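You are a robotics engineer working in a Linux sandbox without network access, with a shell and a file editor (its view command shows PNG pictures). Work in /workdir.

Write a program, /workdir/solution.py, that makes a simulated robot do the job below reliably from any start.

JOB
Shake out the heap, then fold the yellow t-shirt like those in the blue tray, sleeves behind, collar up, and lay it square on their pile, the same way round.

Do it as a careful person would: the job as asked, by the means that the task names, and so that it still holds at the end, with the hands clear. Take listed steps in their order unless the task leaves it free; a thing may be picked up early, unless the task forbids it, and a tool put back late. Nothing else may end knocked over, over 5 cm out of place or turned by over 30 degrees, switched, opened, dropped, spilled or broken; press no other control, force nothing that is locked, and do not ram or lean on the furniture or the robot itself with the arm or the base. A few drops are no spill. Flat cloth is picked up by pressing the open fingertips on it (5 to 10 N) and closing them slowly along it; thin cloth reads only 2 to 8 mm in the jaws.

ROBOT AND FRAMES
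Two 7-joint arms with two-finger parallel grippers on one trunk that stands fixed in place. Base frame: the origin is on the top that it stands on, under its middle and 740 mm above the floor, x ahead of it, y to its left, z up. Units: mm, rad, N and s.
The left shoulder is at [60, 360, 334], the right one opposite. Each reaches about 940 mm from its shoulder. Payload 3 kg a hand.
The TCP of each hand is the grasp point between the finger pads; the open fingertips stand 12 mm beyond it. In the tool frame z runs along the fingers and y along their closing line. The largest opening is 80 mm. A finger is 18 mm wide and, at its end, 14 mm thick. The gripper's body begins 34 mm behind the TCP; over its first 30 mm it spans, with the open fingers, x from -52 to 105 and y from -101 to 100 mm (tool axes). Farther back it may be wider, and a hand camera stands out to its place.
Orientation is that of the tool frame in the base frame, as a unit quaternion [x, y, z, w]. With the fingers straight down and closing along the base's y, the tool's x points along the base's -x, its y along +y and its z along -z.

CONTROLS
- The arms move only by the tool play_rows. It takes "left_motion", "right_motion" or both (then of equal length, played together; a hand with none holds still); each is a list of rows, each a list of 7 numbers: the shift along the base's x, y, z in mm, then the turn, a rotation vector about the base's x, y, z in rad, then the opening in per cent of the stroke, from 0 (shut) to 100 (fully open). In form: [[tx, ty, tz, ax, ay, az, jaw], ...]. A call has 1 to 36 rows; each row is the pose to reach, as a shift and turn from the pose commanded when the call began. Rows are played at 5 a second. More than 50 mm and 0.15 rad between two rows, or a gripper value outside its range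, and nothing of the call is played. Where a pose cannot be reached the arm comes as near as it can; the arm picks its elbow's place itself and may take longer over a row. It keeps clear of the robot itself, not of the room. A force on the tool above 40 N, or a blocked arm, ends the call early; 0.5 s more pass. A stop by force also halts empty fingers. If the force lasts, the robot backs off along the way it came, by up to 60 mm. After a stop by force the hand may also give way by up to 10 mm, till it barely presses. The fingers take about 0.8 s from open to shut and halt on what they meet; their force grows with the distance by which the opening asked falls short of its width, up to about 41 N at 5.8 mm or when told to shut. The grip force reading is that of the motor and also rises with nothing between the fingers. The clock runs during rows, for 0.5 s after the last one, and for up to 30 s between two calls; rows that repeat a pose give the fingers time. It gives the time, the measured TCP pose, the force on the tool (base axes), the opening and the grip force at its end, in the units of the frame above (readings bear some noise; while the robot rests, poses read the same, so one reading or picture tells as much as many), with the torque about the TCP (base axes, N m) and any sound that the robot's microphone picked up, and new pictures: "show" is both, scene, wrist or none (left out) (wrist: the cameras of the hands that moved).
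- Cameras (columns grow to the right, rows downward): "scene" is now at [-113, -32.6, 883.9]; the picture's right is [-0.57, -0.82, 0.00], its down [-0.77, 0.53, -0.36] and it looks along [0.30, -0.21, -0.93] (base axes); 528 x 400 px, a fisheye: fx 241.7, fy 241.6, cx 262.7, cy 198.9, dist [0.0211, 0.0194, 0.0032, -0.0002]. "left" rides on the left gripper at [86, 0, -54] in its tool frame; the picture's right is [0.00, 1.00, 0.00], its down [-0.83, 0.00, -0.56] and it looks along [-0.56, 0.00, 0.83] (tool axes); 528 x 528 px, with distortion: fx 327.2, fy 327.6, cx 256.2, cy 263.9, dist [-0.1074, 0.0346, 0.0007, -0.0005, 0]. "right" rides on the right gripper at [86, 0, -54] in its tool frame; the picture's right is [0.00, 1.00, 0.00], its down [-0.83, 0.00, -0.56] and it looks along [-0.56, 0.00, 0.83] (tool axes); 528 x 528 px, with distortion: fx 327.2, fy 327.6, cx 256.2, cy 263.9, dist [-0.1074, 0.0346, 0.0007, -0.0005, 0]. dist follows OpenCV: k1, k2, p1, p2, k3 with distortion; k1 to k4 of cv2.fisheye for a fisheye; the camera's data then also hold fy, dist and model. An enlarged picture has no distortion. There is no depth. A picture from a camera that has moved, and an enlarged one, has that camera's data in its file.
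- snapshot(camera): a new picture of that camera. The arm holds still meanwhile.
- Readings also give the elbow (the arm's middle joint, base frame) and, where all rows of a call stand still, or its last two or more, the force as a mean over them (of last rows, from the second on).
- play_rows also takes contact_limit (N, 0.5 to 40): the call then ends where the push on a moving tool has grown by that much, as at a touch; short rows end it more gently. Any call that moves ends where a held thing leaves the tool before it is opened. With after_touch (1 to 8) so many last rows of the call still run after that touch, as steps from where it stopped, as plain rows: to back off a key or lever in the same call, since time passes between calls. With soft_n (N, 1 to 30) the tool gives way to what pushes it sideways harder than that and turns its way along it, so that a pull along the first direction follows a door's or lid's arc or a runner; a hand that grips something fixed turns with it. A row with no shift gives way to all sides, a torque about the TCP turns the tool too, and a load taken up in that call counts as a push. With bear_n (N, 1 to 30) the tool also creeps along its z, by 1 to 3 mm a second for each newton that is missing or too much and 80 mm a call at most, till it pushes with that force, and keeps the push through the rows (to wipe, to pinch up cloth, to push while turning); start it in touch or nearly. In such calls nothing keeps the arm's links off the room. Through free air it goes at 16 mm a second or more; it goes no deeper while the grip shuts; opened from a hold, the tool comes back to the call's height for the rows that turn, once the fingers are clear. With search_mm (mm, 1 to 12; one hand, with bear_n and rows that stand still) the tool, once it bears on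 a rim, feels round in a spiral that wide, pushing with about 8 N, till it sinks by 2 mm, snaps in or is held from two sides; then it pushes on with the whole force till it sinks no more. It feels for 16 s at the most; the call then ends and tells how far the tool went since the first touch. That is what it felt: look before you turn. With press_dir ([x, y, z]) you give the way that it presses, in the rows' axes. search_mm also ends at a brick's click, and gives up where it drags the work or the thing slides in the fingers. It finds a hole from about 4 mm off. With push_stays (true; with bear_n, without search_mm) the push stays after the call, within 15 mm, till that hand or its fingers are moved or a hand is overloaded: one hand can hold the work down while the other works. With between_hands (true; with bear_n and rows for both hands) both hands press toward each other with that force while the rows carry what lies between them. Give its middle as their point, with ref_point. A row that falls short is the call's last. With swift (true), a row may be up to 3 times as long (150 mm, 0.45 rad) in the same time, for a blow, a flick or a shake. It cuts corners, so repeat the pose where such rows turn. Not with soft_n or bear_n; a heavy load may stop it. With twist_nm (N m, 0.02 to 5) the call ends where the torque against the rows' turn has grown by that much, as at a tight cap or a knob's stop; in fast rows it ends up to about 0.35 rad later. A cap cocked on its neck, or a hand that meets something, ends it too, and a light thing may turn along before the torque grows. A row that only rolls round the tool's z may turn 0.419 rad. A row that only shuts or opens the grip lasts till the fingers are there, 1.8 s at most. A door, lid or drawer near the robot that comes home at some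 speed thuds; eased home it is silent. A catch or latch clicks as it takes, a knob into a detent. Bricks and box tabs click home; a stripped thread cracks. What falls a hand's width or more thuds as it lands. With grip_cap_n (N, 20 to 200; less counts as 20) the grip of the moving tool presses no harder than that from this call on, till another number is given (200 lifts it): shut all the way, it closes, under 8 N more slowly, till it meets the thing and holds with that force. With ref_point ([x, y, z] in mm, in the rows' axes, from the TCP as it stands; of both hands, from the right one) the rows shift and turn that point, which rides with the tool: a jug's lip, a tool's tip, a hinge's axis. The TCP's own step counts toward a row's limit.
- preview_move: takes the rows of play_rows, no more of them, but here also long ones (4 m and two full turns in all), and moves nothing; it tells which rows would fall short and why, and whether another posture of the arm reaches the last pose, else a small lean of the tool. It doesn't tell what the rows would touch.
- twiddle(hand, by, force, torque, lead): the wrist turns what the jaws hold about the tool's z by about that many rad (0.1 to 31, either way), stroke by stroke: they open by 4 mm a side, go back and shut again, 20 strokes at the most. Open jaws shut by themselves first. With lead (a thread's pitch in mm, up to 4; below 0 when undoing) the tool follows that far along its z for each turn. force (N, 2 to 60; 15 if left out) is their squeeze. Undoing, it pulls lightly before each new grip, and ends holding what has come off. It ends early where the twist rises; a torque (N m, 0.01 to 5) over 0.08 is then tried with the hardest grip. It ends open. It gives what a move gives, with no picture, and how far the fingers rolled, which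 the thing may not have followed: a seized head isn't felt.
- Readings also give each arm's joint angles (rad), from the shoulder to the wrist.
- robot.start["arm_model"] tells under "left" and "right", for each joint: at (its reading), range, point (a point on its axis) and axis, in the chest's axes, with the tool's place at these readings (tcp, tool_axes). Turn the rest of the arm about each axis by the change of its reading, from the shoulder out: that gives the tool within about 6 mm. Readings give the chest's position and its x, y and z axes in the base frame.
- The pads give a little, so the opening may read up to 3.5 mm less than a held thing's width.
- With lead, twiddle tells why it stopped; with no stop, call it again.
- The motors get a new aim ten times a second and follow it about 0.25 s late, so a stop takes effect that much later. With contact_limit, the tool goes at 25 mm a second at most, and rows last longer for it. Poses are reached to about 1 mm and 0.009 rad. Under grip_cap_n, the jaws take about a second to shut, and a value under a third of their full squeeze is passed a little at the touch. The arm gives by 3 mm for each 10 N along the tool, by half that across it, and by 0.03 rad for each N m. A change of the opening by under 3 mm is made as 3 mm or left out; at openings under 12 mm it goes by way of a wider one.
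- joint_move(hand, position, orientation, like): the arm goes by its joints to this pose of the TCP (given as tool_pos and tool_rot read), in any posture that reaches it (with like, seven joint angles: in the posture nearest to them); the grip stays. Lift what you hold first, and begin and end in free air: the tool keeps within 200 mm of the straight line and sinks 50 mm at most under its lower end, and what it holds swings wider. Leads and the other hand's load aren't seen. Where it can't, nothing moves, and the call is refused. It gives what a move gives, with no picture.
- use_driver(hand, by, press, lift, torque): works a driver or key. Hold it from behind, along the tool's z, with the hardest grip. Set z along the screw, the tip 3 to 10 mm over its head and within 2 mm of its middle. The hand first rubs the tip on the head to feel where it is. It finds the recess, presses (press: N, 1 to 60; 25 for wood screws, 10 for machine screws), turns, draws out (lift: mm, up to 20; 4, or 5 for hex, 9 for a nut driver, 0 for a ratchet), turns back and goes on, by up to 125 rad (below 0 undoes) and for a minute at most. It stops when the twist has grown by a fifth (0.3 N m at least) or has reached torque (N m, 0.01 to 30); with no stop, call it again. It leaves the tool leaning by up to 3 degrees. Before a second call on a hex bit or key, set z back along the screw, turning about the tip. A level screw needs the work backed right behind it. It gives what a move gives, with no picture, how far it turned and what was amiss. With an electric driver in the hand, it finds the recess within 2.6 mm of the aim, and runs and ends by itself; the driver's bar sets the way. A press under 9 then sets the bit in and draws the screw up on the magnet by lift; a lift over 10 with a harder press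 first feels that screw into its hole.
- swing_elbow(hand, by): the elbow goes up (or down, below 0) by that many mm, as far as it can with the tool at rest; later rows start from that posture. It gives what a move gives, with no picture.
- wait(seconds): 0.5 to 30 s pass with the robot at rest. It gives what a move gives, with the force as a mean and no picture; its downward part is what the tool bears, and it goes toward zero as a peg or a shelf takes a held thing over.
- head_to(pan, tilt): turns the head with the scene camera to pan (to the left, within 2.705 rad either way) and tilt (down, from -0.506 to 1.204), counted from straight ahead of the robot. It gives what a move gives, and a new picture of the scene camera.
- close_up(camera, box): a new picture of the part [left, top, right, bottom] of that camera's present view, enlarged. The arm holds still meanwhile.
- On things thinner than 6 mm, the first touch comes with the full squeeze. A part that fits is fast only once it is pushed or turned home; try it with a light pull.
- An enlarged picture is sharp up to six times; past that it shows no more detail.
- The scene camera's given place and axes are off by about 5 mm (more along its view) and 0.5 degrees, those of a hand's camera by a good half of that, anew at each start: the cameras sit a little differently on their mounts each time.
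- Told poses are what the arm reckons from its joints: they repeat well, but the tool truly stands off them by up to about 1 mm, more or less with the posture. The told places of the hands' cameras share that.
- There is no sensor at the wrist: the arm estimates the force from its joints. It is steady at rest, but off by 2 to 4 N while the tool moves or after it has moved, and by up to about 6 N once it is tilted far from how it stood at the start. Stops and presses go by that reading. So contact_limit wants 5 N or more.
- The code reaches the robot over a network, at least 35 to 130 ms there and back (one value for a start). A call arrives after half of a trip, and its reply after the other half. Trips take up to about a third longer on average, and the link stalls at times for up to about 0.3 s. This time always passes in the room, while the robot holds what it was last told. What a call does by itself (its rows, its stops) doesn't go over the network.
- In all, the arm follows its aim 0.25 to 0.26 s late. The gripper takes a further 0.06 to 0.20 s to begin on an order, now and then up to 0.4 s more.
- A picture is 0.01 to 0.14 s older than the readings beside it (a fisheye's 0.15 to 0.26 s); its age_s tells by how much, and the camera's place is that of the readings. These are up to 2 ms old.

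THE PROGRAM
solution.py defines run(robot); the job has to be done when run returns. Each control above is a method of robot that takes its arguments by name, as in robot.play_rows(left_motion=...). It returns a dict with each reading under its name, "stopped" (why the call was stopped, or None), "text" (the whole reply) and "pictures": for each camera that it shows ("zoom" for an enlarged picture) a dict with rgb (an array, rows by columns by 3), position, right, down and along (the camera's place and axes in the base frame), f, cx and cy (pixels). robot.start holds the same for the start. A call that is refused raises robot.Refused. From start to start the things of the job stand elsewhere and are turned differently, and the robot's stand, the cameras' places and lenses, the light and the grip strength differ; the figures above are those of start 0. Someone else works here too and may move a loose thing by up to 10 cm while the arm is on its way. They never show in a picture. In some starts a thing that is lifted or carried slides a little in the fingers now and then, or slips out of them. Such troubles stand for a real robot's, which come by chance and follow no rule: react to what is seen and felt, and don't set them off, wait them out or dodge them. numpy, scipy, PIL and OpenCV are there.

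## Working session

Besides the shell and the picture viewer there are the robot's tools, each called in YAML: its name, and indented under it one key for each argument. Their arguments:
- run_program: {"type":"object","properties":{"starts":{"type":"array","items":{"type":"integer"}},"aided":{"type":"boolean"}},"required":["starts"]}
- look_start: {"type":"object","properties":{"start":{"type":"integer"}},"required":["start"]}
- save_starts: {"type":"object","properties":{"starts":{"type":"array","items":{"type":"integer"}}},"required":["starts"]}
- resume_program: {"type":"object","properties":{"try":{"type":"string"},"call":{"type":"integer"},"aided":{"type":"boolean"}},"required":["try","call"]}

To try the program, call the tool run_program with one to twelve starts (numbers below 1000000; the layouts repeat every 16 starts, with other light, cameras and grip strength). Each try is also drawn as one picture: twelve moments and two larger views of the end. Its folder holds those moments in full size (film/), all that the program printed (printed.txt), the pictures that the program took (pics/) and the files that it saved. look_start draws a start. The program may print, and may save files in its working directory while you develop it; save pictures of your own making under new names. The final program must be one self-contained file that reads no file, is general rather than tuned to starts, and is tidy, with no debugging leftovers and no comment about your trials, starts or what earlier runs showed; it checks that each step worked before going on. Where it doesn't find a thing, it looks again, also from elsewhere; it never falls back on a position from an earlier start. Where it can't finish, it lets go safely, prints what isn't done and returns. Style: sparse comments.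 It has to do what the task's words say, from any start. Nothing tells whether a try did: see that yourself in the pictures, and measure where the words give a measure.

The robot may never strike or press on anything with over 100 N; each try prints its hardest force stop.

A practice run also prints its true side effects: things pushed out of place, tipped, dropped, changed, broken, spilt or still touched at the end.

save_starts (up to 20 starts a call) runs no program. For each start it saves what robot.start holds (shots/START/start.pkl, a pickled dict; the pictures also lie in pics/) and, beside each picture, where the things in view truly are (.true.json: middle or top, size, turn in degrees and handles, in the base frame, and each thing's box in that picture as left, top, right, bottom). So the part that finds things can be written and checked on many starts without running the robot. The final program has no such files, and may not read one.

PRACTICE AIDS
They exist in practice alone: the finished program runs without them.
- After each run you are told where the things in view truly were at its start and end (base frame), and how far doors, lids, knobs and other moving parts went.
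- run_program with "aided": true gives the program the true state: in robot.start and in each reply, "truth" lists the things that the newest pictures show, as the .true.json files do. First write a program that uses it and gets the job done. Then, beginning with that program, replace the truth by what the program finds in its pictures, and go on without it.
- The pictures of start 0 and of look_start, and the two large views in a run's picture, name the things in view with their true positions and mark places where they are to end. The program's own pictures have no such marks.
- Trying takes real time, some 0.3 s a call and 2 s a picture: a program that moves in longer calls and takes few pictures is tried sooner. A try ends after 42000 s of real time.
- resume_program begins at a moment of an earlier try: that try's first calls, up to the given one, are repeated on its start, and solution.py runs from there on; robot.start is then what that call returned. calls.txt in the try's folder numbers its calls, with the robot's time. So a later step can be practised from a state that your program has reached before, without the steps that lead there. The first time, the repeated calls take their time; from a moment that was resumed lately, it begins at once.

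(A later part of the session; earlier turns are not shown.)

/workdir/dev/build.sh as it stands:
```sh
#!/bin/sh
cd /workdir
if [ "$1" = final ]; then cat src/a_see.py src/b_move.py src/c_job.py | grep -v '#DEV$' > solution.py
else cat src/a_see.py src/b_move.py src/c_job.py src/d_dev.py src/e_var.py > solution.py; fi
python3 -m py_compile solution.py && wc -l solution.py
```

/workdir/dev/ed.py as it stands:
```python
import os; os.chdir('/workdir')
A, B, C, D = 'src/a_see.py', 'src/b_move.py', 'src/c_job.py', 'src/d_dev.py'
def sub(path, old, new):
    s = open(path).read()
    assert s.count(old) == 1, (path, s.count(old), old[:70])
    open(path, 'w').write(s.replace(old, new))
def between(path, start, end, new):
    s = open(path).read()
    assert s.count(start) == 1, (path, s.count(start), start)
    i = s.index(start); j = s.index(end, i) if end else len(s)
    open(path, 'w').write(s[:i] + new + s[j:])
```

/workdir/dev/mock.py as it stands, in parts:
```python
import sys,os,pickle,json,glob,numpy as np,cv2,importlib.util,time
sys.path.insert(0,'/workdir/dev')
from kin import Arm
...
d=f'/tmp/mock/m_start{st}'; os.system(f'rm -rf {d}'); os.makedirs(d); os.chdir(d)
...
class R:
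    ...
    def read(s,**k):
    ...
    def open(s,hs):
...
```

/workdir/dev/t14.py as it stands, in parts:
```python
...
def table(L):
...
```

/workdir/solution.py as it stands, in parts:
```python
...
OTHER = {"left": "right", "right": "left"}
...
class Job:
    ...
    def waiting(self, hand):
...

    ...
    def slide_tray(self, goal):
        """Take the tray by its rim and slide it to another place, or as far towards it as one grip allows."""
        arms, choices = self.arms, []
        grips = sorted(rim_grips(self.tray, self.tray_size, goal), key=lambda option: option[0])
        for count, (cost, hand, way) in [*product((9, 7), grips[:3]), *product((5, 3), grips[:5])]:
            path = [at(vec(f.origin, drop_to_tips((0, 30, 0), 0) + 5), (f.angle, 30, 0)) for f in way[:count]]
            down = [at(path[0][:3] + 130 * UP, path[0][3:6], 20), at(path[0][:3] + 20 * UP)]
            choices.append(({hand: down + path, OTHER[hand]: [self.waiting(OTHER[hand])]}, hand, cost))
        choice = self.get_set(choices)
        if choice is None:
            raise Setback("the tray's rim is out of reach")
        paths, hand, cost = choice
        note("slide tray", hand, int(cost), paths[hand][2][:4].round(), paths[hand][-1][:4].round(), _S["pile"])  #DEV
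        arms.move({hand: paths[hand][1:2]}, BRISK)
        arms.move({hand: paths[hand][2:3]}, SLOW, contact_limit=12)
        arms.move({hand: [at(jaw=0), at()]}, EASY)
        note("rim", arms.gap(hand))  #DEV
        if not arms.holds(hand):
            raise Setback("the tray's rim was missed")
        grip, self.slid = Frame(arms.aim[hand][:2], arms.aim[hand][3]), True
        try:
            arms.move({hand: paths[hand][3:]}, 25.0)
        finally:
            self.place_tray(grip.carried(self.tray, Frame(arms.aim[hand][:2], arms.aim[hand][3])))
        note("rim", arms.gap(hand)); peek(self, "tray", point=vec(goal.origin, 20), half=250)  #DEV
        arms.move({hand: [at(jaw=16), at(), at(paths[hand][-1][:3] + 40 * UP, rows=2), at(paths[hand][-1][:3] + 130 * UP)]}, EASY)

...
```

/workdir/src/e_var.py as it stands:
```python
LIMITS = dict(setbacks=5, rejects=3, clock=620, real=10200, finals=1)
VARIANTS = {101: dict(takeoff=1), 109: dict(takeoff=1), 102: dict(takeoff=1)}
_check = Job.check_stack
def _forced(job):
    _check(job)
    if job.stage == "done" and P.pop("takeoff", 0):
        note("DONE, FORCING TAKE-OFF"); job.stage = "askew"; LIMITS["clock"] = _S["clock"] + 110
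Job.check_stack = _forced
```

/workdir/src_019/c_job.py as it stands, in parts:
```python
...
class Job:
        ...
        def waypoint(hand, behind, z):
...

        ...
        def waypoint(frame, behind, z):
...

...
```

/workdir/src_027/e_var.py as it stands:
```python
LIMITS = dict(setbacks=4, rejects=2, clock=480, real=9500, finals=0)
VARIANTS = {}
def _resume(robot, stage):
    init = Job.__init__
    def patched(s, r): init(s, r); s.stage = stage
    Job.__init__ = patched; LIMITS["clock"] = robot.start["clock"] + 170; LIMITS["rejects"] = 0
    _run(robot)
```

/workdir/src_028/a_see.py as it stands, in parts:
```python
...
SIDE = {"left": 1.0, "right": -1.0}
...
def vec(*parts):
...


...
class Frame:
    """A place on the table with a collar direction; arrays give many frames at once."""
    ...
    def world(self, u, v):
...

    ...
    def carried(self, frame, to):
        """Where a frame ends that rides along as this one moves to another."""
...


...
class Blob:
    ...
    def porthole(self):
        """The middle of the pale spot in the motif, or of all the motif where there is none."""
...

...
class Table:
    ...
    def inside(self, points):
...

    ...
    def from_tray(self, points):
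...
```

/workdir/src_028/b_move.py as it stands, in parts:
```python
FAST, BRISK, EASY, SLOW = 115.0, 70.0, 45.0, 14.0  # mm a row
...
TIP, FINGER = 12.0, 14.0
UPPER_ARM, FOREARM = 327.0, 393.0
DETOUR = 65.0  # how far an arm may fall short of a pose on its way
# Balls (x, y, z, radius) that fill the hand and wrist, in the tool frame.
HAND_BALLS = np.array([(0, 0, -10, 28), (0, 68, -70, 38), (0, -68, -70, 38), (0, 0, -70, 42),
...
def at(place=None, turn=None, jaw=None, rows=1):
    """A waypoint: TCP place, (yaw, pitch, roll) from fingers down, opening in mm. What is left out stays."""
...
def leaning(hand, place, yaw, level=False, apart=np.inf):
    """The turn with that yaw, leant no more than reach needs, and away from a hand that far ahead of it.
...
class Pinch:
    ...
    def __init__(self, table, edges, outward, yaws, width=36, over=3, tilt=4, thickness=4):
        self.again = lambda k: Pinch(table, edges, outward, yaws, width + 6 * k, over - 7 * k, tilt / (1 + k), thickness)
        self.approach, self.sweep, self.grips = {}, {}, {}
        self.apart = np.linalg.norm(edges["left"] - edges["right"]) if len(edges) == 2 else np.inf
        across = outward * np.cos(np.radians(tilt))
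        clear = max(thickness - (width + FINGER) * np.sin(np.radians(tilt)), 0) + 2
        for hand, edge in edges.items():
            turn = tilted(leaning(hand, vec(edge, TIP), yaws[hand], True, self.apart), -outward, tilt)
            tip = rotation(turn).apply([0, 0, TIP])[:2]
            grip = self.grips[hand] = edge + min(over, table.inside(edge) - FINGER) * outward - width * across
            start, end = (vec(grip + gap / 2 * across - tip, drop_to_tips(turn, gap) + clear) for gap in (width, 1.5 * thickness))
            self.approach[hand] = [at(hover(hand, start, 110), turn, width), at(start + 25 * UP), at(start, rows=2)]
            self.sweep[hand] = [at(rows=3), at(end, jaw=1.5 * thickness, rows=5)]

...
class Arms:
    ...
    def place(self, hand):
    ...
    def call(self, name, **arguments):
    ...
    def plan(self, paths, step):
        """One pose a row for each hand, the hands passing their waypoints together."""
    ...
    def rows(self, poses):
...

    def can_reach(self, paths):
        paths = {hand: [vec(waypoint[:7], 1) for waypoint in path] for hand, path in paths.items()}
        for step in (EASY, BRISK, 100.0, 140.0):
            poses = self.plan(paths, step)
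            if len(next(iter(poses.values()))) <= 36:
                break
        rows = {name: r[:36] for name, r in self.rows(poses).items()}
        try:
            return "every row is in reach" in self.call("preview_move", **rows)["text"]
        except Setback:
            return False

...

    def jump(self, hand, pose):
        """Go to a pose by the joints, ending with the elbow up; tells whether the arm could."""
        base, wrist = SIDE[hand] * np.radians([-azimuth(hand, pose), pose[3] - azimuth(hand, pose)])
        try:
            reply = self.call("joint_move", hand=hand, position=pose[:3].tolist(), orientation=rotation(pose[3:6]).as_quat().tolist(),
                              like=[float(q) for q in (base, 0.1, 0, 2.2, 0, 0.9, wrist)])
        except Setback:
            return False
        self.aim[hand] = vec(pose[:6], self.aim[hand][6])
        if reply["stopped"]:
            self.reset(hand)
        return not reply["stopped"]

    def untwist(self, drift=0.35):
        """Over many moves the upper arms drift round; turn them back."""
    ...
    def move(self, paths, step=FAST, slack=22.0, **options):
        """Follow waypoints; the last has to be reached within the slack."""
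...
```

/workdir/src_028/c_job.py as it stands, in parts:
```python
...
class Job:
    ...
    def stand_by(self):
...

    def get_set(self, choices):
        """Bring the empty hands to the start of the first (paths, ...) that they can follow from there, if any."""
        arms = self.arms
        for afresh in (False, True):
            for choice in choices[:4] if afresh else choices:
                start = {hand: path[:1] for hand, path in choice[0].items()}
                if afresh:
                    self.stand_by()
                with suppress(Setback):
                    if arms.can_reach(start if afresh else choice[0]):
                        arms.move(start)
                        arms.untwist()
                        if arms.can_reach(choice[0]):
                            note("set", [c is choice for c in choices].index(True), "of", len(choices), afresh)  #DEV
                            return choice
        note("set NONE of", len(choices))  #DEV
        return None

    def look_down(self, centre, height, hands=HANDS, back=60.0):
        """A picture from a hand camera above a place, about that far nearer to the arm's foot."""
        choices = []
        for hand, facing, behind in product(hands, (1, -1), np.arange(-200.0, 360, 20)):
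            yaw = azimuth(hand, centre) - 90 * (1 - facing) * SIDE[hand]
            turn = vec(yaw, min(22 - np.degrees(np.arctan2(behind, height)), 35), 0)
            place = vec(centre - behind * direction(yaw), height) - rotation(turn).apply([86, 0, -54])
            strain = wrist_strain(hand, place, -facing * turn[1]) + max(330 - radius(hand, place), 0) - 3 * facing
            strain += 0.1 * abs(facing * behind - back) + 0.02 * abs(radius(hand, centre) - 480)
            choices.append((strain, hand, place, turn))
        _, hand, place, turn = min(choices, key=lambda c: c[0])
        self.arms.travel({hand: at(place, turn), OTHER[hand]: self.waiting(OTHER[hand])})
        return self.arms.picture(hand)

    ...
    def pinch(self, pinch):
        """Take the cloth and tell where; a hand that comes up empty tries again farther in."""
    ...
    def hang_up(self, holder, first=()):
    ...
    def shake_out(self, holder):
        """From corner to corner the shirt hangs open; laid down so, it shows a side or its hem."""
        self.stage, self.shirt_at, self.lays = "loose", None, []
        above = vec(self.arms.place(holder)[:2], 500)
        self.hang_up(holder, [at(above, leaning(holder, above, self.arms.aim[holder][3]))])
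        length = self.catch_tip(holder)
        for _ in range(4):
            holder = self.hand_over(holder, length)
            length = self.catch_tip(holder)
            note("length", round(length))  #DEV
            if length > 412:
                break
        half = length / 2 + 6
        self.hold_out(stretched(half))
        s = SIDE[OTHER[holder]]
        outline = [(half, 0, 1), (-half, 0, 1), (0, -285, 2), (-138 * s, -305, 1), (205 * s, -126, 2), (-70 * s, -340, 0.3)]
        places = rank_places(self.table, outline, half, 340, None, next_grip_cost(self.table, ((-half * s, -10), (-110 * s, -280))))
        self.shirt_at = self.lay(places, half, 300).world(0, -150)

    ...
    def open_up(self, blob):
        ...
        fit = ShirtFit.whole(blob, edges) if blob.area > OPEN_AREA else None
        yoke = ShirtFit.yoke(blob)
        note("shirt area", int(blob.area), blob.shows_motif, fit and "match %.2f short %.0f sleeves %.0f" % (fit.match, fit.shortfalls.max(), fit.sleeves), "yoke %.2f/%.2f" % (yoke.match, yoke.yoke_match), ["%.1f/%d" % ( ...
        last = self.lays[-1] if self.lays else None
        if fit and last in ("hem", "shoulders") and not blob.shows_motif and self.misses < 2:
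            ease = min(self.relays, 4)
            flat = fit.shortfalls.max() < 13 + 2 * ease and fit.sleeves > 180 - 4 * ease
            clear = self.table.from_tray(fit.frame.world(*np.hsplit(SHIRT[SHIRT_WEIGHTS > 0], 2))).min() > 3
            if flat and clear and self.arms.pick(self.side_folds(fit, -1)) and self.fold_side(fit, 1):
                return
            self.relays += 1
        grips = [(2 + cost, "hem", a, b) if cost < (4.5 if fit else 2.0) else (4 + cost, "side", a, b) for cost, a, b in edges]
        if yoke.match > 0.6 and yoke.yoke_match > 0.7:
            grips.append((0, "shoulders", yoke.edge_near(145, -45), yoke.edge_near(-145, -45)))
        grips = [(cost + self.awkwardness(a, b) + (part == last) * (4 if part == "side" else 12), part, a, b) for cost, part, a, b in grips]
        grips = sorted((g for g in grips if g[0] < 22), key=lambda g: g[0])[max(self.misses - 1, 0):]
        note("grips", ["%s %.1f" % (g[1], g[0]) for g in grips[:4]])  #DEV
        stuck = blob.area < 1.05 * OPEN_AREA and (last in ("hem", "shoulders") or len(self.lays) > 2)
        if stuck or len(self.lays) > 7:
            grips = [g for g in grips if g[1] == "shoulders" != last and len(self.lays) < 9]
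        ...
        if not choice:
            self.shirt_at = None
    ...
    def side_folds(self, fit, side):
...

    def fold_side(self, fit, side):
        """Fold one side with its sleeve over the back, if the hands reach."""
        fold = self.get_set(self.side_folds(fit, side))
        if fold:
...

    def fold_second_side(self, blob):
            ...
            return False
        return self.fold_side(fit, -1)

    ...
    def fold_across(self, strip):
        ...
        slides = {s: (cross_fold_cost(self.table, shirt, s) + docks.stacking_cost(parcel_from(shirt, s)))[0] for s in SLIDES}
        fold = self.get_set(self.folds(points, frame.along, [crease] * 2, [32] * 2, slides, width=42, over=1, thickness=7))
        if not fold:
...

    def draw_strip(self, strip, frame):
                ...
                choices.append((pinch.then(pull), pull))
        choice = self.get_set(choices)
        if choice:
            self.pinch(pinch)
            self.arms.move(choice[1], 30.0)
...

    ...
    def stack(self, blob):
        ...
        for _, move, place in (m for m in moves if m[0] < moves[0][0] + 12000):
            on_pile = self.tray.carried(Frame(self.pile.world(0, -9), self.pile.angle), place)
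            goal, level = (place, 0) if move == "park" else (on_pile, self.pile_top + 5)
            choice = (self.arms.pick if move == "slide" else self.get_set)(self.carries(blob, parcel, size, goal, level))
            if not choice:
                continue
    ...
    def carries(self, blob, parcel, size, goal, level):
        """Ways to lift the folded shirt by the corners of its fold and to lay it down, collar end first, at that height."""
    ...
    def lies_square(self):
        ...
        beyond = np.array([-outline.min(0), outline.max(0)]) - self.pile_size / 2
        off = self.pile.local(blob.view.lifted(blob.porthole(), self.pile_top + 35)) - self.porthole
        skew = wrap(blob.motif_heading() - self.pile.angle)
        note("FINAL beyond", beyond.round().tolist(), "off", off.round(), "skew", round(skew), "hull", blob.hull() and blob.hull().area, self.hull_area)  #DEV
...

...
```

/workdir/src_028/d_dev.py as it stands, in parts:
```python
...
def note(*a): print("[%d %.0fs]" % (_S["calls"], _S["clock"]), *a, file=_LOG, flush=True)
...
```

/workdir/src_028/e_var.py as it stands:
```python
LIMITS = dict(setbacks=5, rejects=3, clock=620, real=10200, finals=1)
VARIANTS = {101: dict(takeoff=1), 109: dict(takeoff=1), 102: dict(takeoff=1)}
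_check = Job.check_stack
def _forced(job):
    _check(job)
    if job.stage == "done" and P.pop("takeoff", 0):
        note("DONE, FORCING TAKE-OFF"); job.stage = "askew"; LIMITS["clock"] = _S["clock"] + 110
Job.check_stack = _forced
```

```bash
cd /workdir; cat > /tmp/e1.py <<'EOF'
import sys; sys.path.insert(0,'/workdir/dev')
from ed import *
# 1 lift
sub(C, '''        above = vec(self.arms.place(holder)[:2], 500)
        self.hang_up(holder, [at(above, leaning(holder, above, self.arms.aim[holder][3]))])
''', '''        x, y, _, yaw = self.arms.aim[holder][:4]
        rise = vec(x, y, 250), vec(x, SIDE[holder] * max(SIDE[holder] * y, -120), 500)
        self.hang_up(holder, [at(place, leaning(holder, place, yaw)) for place in rise])
''')
# 2 pinch
sub(B, '''            grip = self.grips[hand] = edge + min(over, table.inside(edge) - FINGER) * outward - width * across
''', '''            room = min(table.inside(edge) - FINGER, max(table.from_tray(edge + FINGER * outward) - 10, -25))
            grip = self.grips[hand] = edge + min(over, room) * outward - width * across
''')
# 3 lenient previews
between(B, '    def can_reach(self, paths):', '    def jump(self', '''    def shortfall(self, paths):
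        """Roughly how far the arms would fall short on these paths."""
        paths = {hand: [vec(waypoint[:7], 1) for waypoint in path] for hand, path in paths.items()}
        for step in (EASY, BRISK, 100.0, 140.0):
            poses = self.plan(paths, step)
            if len(next(iter(poses.values()))) <= 36:
                break
        try:
            text = self.call("preview_move", **{name: rows[:36] for name, rows in self.rows(poses).items()})["text"]
        except Setback:
            return np.inf
        misses = re.findall(r"fall short: row ([\\d, ]+).*?short by ([\\d.]+) mm and ([\\d.]+) rad", text)
        sizes = [12 * rows.count(",") + float(mm) + 150 * float(rad) + 1 for rows, mm, rad in misses]
        return 0.0 if "every row is in reach" in text else max(sizes, default=np.inf)

    def pick(self, choices, slack=0.0):
        """The first of some (paths, ...) that the arms can follow, if any."""
        choice = next((choice for choice in choices if self.shortfall(choice[0]) <= slack), None)
        note("pick", [c is choice for c in choices].index(True) if choice else "NONE", "of", len(choices))  #DEV
        return choice

''')
sub(B, '''DETOUR = 65.0  # how far an arm may fall short of a pose on its way
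''', '''DETOUR, NEARLY = 65.0, 42.0  # how far an arm may fall short of a pose on its way, and in a plan where none is better
''')
between(C, '    def get_set(self, choices):', '    def look_down(', '''    def go_to_start(self, paths, afresh):
        """Bring the empty hands to the start of some paths; tells how far they would fall short from there on."""
        arms, start = self.arms, {hand: path[:1] for hand, path in paths.items()}
        if afresh:
            self.stand_by()
        with suppress(Setback):
            if not arms.shortfall(start if afresh else paths):
                arms.move(start)
                arms.untwist()
                return arms.shortfall(paths)
        return np.inf

    def get_set(self, choices, slack=0.0):
        """Go to the start of the first (paths, ...) that the arms can follow, or else of the best within the slack."""
        least, best = np.inf, None
        for afresh, choice in [*product([False], choices), *product([True], choices[:4])]:
            miss = self.go_to_start(choice[0], afresh)
            if not miss:
                note("set", [c is choice for c in choices].index(True), "of", len(choices), afresh)  #DEV
                return choice
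            if miss < least:
                least, best = miss, choice
        note("set NONE of", len(choices), "least", least, "slack", slack)  #DEV
        return best if least < slack and self.go_to_start(best[0], True) < 1.3 * slack else None

''')
sub(C, '''            if flat and clear and self.arms.pick(self.side_folds(fit, -1)) and self.fold_side(fit, 1):
''', '''            slack = NEARLY * min(self.relays, 3) / 3
            if flat and clear and self.arms.pick(self.side_folds(fit, -1), slack) and self.fold_side(fit, 1, slack):
''')
sub(C, '''    def fold_side(self, fit, side):''', '''    def fold_side(self, fit, side, slack):''')
sub(C, '''fold = self.get_set(self.side_folds(fit, side))''', '''fold = self.get_set(self.side_folds(fit, side), slack)''')
sub(C, '''        return self.fold_side(fit, -1)''', '''        return self.fold_side(fit, -1, NEARLY)''')
sub(C, '''width=42, over=1, thickness=7))''', '''width=42, over=1, thickness=7), NEARLY)''')
sub(C, '''        choice = self.get_set(choices)
        if choice:
            self.pinch(pinch)''', '''        choice = self.get_set(choices, NEARLY)
        if choice:
            self.pinch(pinch)''')
sub(C, '''(self.carries(blob, parcel, size, goal, level))
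''', '''(self.carries(blob, parcel, size, goal, level), 15.0 * self.misses)
''')
# 4 stuck rule
sub(C, '''(last in ("hem", "shoulders") or len(self.lays) > 2)''', '''(last == "hem" or len(self.lays) > 2)''')
# 6 offsets
sub(C, '''            on_pile = self.tray.carried(Frame(self.pile.world(0, -9), self.pile.angle), place)
''', '''            on_pile = self.tray.carried(Frame(self.pile.world(-self.porthole[0] / 2, -5), self.pile.angle), place)
''')
sub(C, '''self.pile_top + 35)) - self.porthole
''', '''self.pile_top + 35)) - self.porthole * [0.5, 1] - [0, 6]
''')
EOF
python3 /tmp/e1.py && grep -n "can_reach" src/*.py dev/mock.py; cat dev/mockall.sh; sed -n 1,200p dev/mock.py | grep -n "preview" 
```

```text
#!/bin/bash
cd /workdir
(for s in ${@:-0 1 2 3 4 5 6 7 8 9 10 11 12 13 14 15}; do echo "$s $((1 - 2*((s+${FLIP:-0})%2)))"; done) | xargs -P 2 -L1 python3 dev/mock.py 2>&1 | grep -v "^   IK\|^stacked\|^Trying\|^quit" | sed "s/'laid [a-z]*', //g; s/'set NONE of 0', //; s/'ASIDE[^']*', //; s/'FINAL[^']*', //; s/move //g; s/[.']//g" | tr -s ' ' | cut -c1-170
33:    def preview_move(s,**k): r=s.read(); r['text']='every row is in reach'; return r
```

```bash
cd /workdir; dev/build.sh; time dev/mockall.sh
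```

```text
1876 solution.py
== 1 -1 t=243 [set NONE of 0 least inf slack 00, park [440 50] -95, slide [ 500 -220] 17, lay [ 500 -219] 17, END]
== 0 1 t=264 [set NONE of 0 least inf slack 00, park [530 200] -40, slide [ 470 -100] 62, lay [470 -98] 62, END]
== 2 1 t=208 [set NONE of 0 least inf slack 00, slide [590 260] 152, lay [590 260] 152, END]
== 3 -1 t=245 [set NONE of 0 least inf slack 00, park [380 110] -110, slide [ 440 -160] 31, lay [ 439 -160] 31, END]
== 5 -1 t=201 [set NONE of 0 least inf slack 00, slide [560 320] 152, lay [560 320] 152, END]
== 4 1 t=231 [set NONE of 0 least inf slack 00, park [440 110] 15, slide [ 440 -160] 29, lay [ 440 -160] 29, END]
== 6 1 t=209 [set NONE of 0 least inf slack 00, slide [650 260] 137, lay [650 260] 137, END]
== 7 -1 t=205 [set NONE of 0 least inf slack 00, slide [560 260] 166, lay [561 261] 166, END]
== 9 -1 t=195 [set NONE of 0 least inf slack 00, slide [650 260] 137, lay [650 260] 137, END]
== 8 1 t=236 [set NONE of 0 least inf slack 00, park [470 170] -35, slide [ 440 -130] 64, lay [ 440 -130] 64, END]
== 10 1 t=238 [set NONE of 0 least inf slack 00, park [440 50] 90, slide [620 290] 138, lay [620 291] 138, END]
== 11 -1 t=242 [set NONE of 0 least inf slack 00, park [380 110] -110, slide [ 440 -160] 31, lay [ 440 -160] 31, END]
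== 13 -1 t=193 [set NONE of 0 least inf slack 00, slide [590 290] 149, lay [590 291] 149, END]
== 12 1 t=234 [set NONE of 0 least inf slack 00, park [560 80] 135, slide [ 380 -100] 122, lay [ 382 -100] 122, END]
== 14 1 t=239 [set NONE of 0 least inf slack 00, park [440 50] 90, slide [620 290] 138, lay [620 291] 138, END]
== 15 -1 t=268 [set NONE of 0 least inf slack 00, park [590 110] 125, slide [ 440 -100] 117, lay [ 439 -100] 117, END]
real	2m2.119s
user	3m47.490s
sys	0m12.296s
```

```bash
cd /workdir; cat > /tmp/e2.py <<'EOF'
import sys; sys.path.insert(0,'/workdir/dev')
from ed import *
sub(C, '''        for count, (cost, hand, way) in [*product''', '''        for count, (_, hand, way) in [*product''')
sub(C, '''[self.waiting(OTHER[hand])]}, hand, cost))''', '''[self.waiting(OTHER[hand])]}, hand))''')
sub(C, '''        paths, hand, cost = choice
        note("slide tray", hand, int(cost), ''', '''        paths, hand = choice
        note("slide tray", hand, ''')
EOF
python3 /tmp/e2.py; cat > src/e_var.py <<'EOF'
LIMITS = dict(setbacks=6, rejects=3, clock=760, real=11500, finals=1)
VARIANTS = {}
EOF
dev/build.sh final; python3 -m pyflakes solution.py 2>&1 | head; python3 - <<'EOF'
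import ast,re
src=open('/workdir/solution.py').read()
t=ast.parse(src)
names=[n.name for n in ast.walk(t) if isinstance(n,(ast.FunctionDef,ast.ClassDef))]+[x.id for n in t.body if isinstance(n,ast.Assign) for tg in n.targets for x in ast.walk(tg) if isinstance(x,ast.Name)]
print([n for n in names if len(re.findall(r'\b'+n+r'\b',src))<2])
for f in ast.walk(t):
    if isinstance(f,ast.FunctionDef):
        st={n.id for n in ast.walk(f) if isinstance(n,ast.Name) and isinstance(n.ctx,ast.Store)}|{a.arg for a in f.args.args}
        ld={n.id for n in ast.walk(f) if isinstance(n,ast.Name) and isinstance(n.ctx,ast.Load)}
        u=st-ld-{'_','self'}
        if u: print(f.name,u)
attrs=set(re.findall(r'self\.(\w+)',src)); print([a for a in attrs if len(re.findall(r'\.'+a+r'\b',src))<2 and a not in names])
print(max(map(len,src.split('\n'))), sum(len(l)>130 for l in src.split('\n')))
EOF
dev/build.sh; dev/mockall.sh 2 11; rm -rf src_029; cp -r src src_029
```

```text
1732 solution.py
python3.13: No module named pyflakes
['__getitem__']
fold_second_side {'v'}
[]
155 26
1870 solution.py
== 2 1 t=208 [set NONE of 0 least inf slack 00, slide [590 260] 152, lay [590 260] 152, END]
== 11 -1 t=242 [set NONE of 0 least inf slack 00, park [380 110] -110, slide [ 440 -160] 31, lay [ 440 -160] 31, END]
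```

run_program:
  starts: [130,146,139,128,143,138,142,140,136,132,134,137]
  aided: true

```text
start 130: the program ran to its end; ended at 344 s after 227 calls; force stops 0; side effects: none; picture: runs/029_start130/film.png
truly, at the start (base frame, mm): yellow t-shirt middle [454.0, 375.0, 31.0], its own corners (two of the hem, then the upper outer ends) [[444.0, 417.0, 2.0], [485.0, 374.0, 1.0], [543.0, 348.0, 1.0], [394.0, 374.0, 1.0]], the middle of its top edge [489.0, 328.0, 22.0], 20% lying open; folded yellow t-shirt middle [747.0, 453.0, 35.0], turned 47.0 degrees
truly, at the end (base frame, mm): yellow t-shirt middle [748.0, 452.0, 58.0], its own corners (two of the hem, then the upper outer ends) [[666.0, 491.0, 55.0], [717.0, 549.0, 60.0], [748.0, 475.0, 50.0], [721.0, 465.0, 57.0]], the middle of its top edge [684.0, 536.0, 49.0], 29% lying open; folded yellow t-shirt middle [749.0, 460.0, 35.0], turned 47.0 degrees; folded yellow t-shirt middle [739.0, 464.0, 14.0], turned 44.0 degrees; shirt tray middle [748.0, 454.0, 6.0], turned 46.0 degrees

start 146: the program ran to its end; ended at 418 s after 266 calls; force stops 1, the hardest at 40 N; side effects: shirt is still touched; picture: runs/029_start146/film.png
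truly, at the start (base frame, mm): yellow t-shirt middle [454.0, 375.0, 31.0], its own corners (two of the hem, then the upper outer ends) [[444.0, 417.0, 2.0], [485.0, 374.0, 1.0], [542.0, 348.0, 1.0], [394.0, 374.0, 1.0]], the middle of its top edge [488.0, 328.0, 22.0], 20% lying open; folded yellow t-shirt middle [747.0, 453.0, 35.0], turned 47.0 degrees
truly, at the end (base frame, mm): yellow t-shirt middle [406.0, 89.0, 16.0], its own corners (two of the hem, then the upper outer ends) [[358.0, 181.0, 11.0], [503.0, 154.0, 10.0], [477.0, 133.0, 9.0], [414.0, 139.0, 16.0]], the middle of its top edge [421.0, 197.0, 2.0], 28% lying open
quit

start 139: the program ran to its end; ended at 332 s after 208 calls; force stops 0; side effects: none; picture: runs/029_start139/film.png
truly, at the start (base frame, mm): yellow t-shirt middle [345.0, -105.0, 31.0], its own corners (two of the hem, then the upper outer ends) [[389.0, -104.0, 2.0], [338.0, -135.0, 1.0], [301.0, -186.0, 1.0], [357.0, -46.0, 1.0]], the middle of its top edge [293.0, -129.0, 22.0], 20% lying open; folded yellow t-shirt middle [392.0, -452.0, 35.0], turned -44.0 degrees; folded yellow t-shirt middle [396.0, -442.0, 14.0], turned -46.0 degrees; shirt tray middle [387.0, -450.0, 6.0], turned -45.0 degrees
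truly, at the end (base frame, mm): yellow t-shirt middle [389.0, -458.0, 58.0], its own corners (two of the hem, then the upper outer ends) [[434.0, -389.0, 50.0], [445.0, -456.0, 55.0], [445.0, -459.0, 57.0], [401.0, -427.0, 59.0]], the middle of its top edge [475.0, -366.0, 46.0], 30% lying open; folded yellow t-shirt middle [393.0, -452.0, 35.0], turned -44.0 degrees; folded yellow t-shirt middle [397.0, -442.0, 14.0], turned -47.0 degrees; shirt tray middle [388.0, -451.0, 6.0], turned -45.0 degrees

start 128: the program ran to its end; ended at 389 s after 287 calls; force stops 0; side effects: none; picture: runs/029_start128/film.png
truly, at the start (base frame, mm): yellow t-shirt middle [271.0, 30.0, 31.0], its own corners (two of the hem, then the upper outer ends) [[269.0, 74.0, 2.0], [302.0, 24.0, 1.0], [354.0, -11.0, 1.0], [212.0, 40.0, 1.0]], the middle of its top edge [297.0, -21.0, 22.0], 20% lying open; folded yellow t-shirt middle [550.0, 160.0, 35.0], turned 47.0 degrees; folded yellow t-shirt middle [539.0, 163.0, 14.0], turned 45.0 degrees; shirt tray middle [549.0, 154.0, 6.0], turned 46.0 degrees
truly, at the end (base frame, mm): yellow t-shirt middle [550.0, 159.0, 58.0], its own corners (two of the hem, then the upper outer ends) [[486.0, 182.0, 58.0], [511.0, 225.0, 67.0], [499.0, 188.0, 50.0], [512.0, 209.0, 71.0]], the middle of its top edge [483.0, 246.0, 47.0], 29% lying open; folded yellow t-shirt middle [550.0, 161.0, 35.0], turned 48.0 degrees; folded yellow t-shirt middle [539.0, 164.0, 14.0], turned 45.0 degrees; shirt tray middle [548.0, 157.0, 6.0], turned 47.0 degrees

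start 143: the program ran to its end; ended at 404 s after 283 calls; force stops 0; side effects: shirt tray was pushed out of place; shirt is still touched; picture: runs/029_start143/film.png
truly, at the start (base frame, mm): yellow t-shirt middle [189.0, 78.0, 31.0], its own corners (two of the hem, then the upper outer ends) [[179.0, 120.0, 2.0], [220.0, 78.0, 1.0], [278.0, 53.0, 1.0], [129.0, 77.0, 1.0]], the middle of its top edge [224.0, 32.0, 22.0], 20% lying open; folded yellow t-shirt middle [531.0, 117.0, 35.0], turned 42.0 degrees; folded yellow t-shirt middle [524.0, 124.0, 14.0], turned 39.0 degrees; shirt tray middle [529.0, 111.0, 6.0], turned 41.0 degrees
truly, at the end (base frame, mm): yellow t-shirt middle [454.0, 52.0, 40.0], its own corners (two of the hem, then the upper outer ends) [[521.0, 23.0, 2.0], [490.0, 93.0, 1.0], [405.0, 120.0, 24.0], [409.0, 101.0, 10.0]], the middle of its top edge [418.0, 25.0, 89.0], 14% lying open; folded yellow t-shirt middle [279.0, -243.0, 35.0], turned 42.0 degrees; folded yellow t-shirt middle [272.0, -237.0, 14.0], turned 40.0 degrees; shirt tray middle [278.0, -249.0, 6.0], turned 41.0 degrees
Trying again: a pose was out of reach
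Trying again: play_rows was refused: row 1 steps farther than a row can; nothing moved
quit

start 138: the program ran to its end; ended at 371 s after 237 calls; force stops 0; side effects: none; picture: runs/029_start138/film.png
truly, at the start (base frame, mm): yellow t-shirt middle [364.0, 270.0, 31.0], its own corners (two of the hem, then the upper outer ends) [[325.0, 289.0, 2.0], [385.0, 294.0, 1.0], [441.0, 322.0, 1.0], [327.0, 223.0, 1.0]], the middle of its top edge [422.0, 267.0, 22.0], 20% lying open; folded yellow t-shirt middle [509.0, 543.0, 35.0], turned 93.0 degrees; folded yellow t-shirt middle [497.0, 537.0, 14.0], turned 91.0 degrees; shirt tray middle [512.0, 538.0, 6.0], turned 92.0 degrees
truly, at the end (base frame, mm): yellow t-shirt middle [470.0, 2.0, 8.0], its own corners (two of the hem, then the upper outer ends) [[262.0, 18.0, 34.0], [269.0, 92.0, 18.0], [569.0, 5.0, 27.0], [580.0, -5.0, 10.0]], the middle of its top edge [666.0, -41.0, 2.0], 54% lying open
Trying again: play_rows was refused: row 1 steps farther than a row can; nothing moved
quit

start 142: the program ran to its end; ended at 286 s after 194 calls; force stops 0; side effects: none; picture: runs/029_start142/film.png
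truly, at the start (base frame, mm): yellow t-shirt middle [377.0, 376.0, 31.0], its own corners (two of the hem, then the upper outer ends) [[349.0, 409.0, 2.0], [405.0, 390.0, 1.0], [468.0, 394.0, 1.0], [324.0, 348.0, 1.0]], the middle of its top edge [430.0, 352.0, 22.0], 20% lying open; folded yellow t-shirt middle [421.0, 648.0, 35.0], turned 93.0 degrees; folded yellow t-shirt middle [410.0, 643.0, 14.0], turned 90.0 degrees; shirt tray middle [424.0, 644.0, 6.0], turned 91.0 degrees
truly, at the end (base frame, mm): yellow t-shirt middle [416.0, 650.0, 59.0], its own corners (two of the hem, then the upper outer ends) [[364.0, 615.0, 69.0], [309.0, 706.0, 52.0], [402.0, 658.0, 56.0], [434.0, 593.0, 55.0]], the middle of its top edge [319.0, 619.0, 48.0], 27% lying open; folded yellow t-shirt middle [416.0, 649.0, 35.0], turned 93.0 degrees

start 140: the program ran to its end; ended at 420 s after 284 calls; force stops 0; side effects: shirt is still touched; picture: runs/029_start140/film.png
truly, at the start (base frame, mm): yellow t-shirt middle [362.0, -110.0, 31.0], its own corners (two of the hem, then the upper outer ends) [[405.0, -104.0, 2.0], [358.0, -141.0, 1.0], [327.0, -196.0, 1.0], [367.0, -50.0, 1.0]], the middle of its top edge [312.0, -141.0, 22.0], 20% lying open; folded yellow t-shirt middle [354.0, -483.0, 35.0], turned -43.0 degrees; folded yellow t-shirt middle [358.0, -473.0, 14.0], turned -46.0 degrees; shirt tray middle [349.0, -482.0, 6.0], turned -45.0 degrees
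truly, at the end (base frame, mm): yellow t-shirt middle [586.0, -5.0, 406.0], its own corners (two of the hem, then the upper outer ends) [[563.0, 160.0, 495.0], [574.0, 149.0, 501.0], [637.0, -29.0, 195.0], [629.0, -154.0, 450.0]], the middle of its top edge [601.0, -151.0, 414.0], 20% lying open
Trying again: the hands did not get all layers of the folded shirt
quit

start 136: the program ran to its end; ended at 334 s after 232 calls; force stops 1, the hardest at 40 N; side effects: shirt is still touched; picture: runs/029_start136/film.png
truly, at the start (base frame, mm): yellow t-shirt middle [330.0, -91.0, 31.0], its own corners (two of the hem, then the upper outer ends) [[373.0, -86.0, 2.0], [326.0, -122.0, 1.0], [294.0, -176.0, 1.0], [336.0, -31.0, 1.0]], the middle of its top edge [280.0, -121.0, 22.0], 20% lying open; folded yellow t-shirt middle [420.0, -425.0, 35.0], turned -41.0 degrees; folded yellow t-shirt middle [424.0, -411.0, 14.0], turned -44.0 degrees; shirt tray middle [414.0, -424.0, 6.0], turned -42.0 degrees
truly, at the end (base frame, mm): yellow t-shirt middle [649.0, 81.0, 280.0], its own corners (two of the hem, then the upper outer ends) [[596.0, 229.0, 491.0], [706.0, -26.0, 472.0], [733.0, -42.0, 148.0], [603.0, 225.0, 146.0]], the middle of its top edge [673.0, 77.0, 99.0], 15% lying open
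quit

start 132: the program ran to its end; ended at 437 s after 307 calls; force stops 2, the hardest at 40 N; side effects: shirt is still touched; picture: runs/029_start132/film.png
truly, at the start (base frame, mm): yellow t-shirt middle [334.0, -119.0, 31.0], its own corners (two of the hem, then the upper outer ends) [[376.0, -107.0, 2.0], [334.0, -150.0, 1.0], [310.0, -208.0, 1.0], [332.0, -58.0, 1.0]], the middle of its top edge [289.0, -155.0, 22.0], 20% lying open; folded yellow t-shirt middle [406.0, -439.0, 35.0], turned -46.0 degrees; folded yellow t-shirt middle [412.0, -430.0, 14.0], turned -48.0 degrees; shirt tray middle [401.0, -437.0, 6.0], turned -47.0 degrees
truly, at the end (base frame, mm): yellow t-shirt middle [641.0, 68.0, 299.0], its own corners (two of the hem, then the upper outer ends) [[595.0, 224.0, 486.0], [631.0, 261.0, 200.0], [657.0, 11.0, 39.0], [697.0, -48.0, 486.0]], the middle of its top edge [720.0, -61.0, 277.0], 14% lying open
Trying again: the hands did not get all layers of the folded shirt
Trying again: the hands did not get all layers of the folded shirt
Trying again: the hands did not get all layers of the folded shirt
quit

start 134: the program ran to its end; ended at 352 s after 252 calls; force stops 0; side effects: shirt is still touched; picture: runs/029_start134/film.png
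truly, at the start (base frame, mm): yellow t-shirt middle [515.0, 283.0, 31.0], its own corners (two of the hem, then the upper outer ends) [[529.0, 324.0, 2.0], [541.0, 266.0, 1.0], [577.0, 214.0, 1.0], [464.0, 314.0, 1.0]], the middle of its top edge [521.0, 225.0, 22.0], 20% lying open
truly, at the end (base frame, mm): yellow t-shirt middle [472.0, 57.0, 5.0], its own corners (two of the hem, then the upper outer ends) [[637.0, 219.0, 8.0], [729.0, 64.0, 6.0], [464.0, -100.0, 5.0], [355.0, 61.0, 20.0]], the middle of its top edge [287.0, -23.0, 2.0], 73% lying open; shirt tray middle [826.0, 354.0, 6.0], turned 47.0 degrees; folded yellow t-shirt middle [815.0, 364.0, 14.0], turned 45.0 degrees; folded yellow t-shirt middle [827.0, 360.0, 35.0], turned 48.0 degrees
quit

start 137: the program ran to its end; ended at 393 s after 266 calls; force stops 1, the hardest at 40 N; side effects: shirt tray was pushed out of place; shirt is still touched; picture: runs/029_start137/film.png
truly, at the start (base frame, mm): yellow t-shirt middle [519.0, 374.0, 31.0], its own corners (two of the hem, then the upper outer ends) [[520.0, 418.0, 2.0], [548.0, 365.0, 1.0], [597.0, 325.0, 1.0], [460.0, 390.0, 1.0]], the middle of its top edge [540.0, 320.0, 22.0], 20% lying open
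truly, at the end (base frame, mm): yellow t-shirt middle [559.0, 340.0, 193.0], its own corners (two of the hem, then the upper outer ends) [[516.0, 313.0, 107.0], [573.0, 362.0, 105.0], [588.0, 365.0, 190.0], [540.0, 303.0, 144.0]], the middle of its top edge [548.0, 387.0, 84.0], 11% lying open; folded yellow t-shirt middle [651.0, 234.0, 35.0], turned 42.0 degrees; folded yellow t-shirt middle [644.0, 241.0, 14.0], turned 39.0 degrees; shirt tray middle [649.0, 228.0, 6.0], turned 41.0 degrees
quit
```

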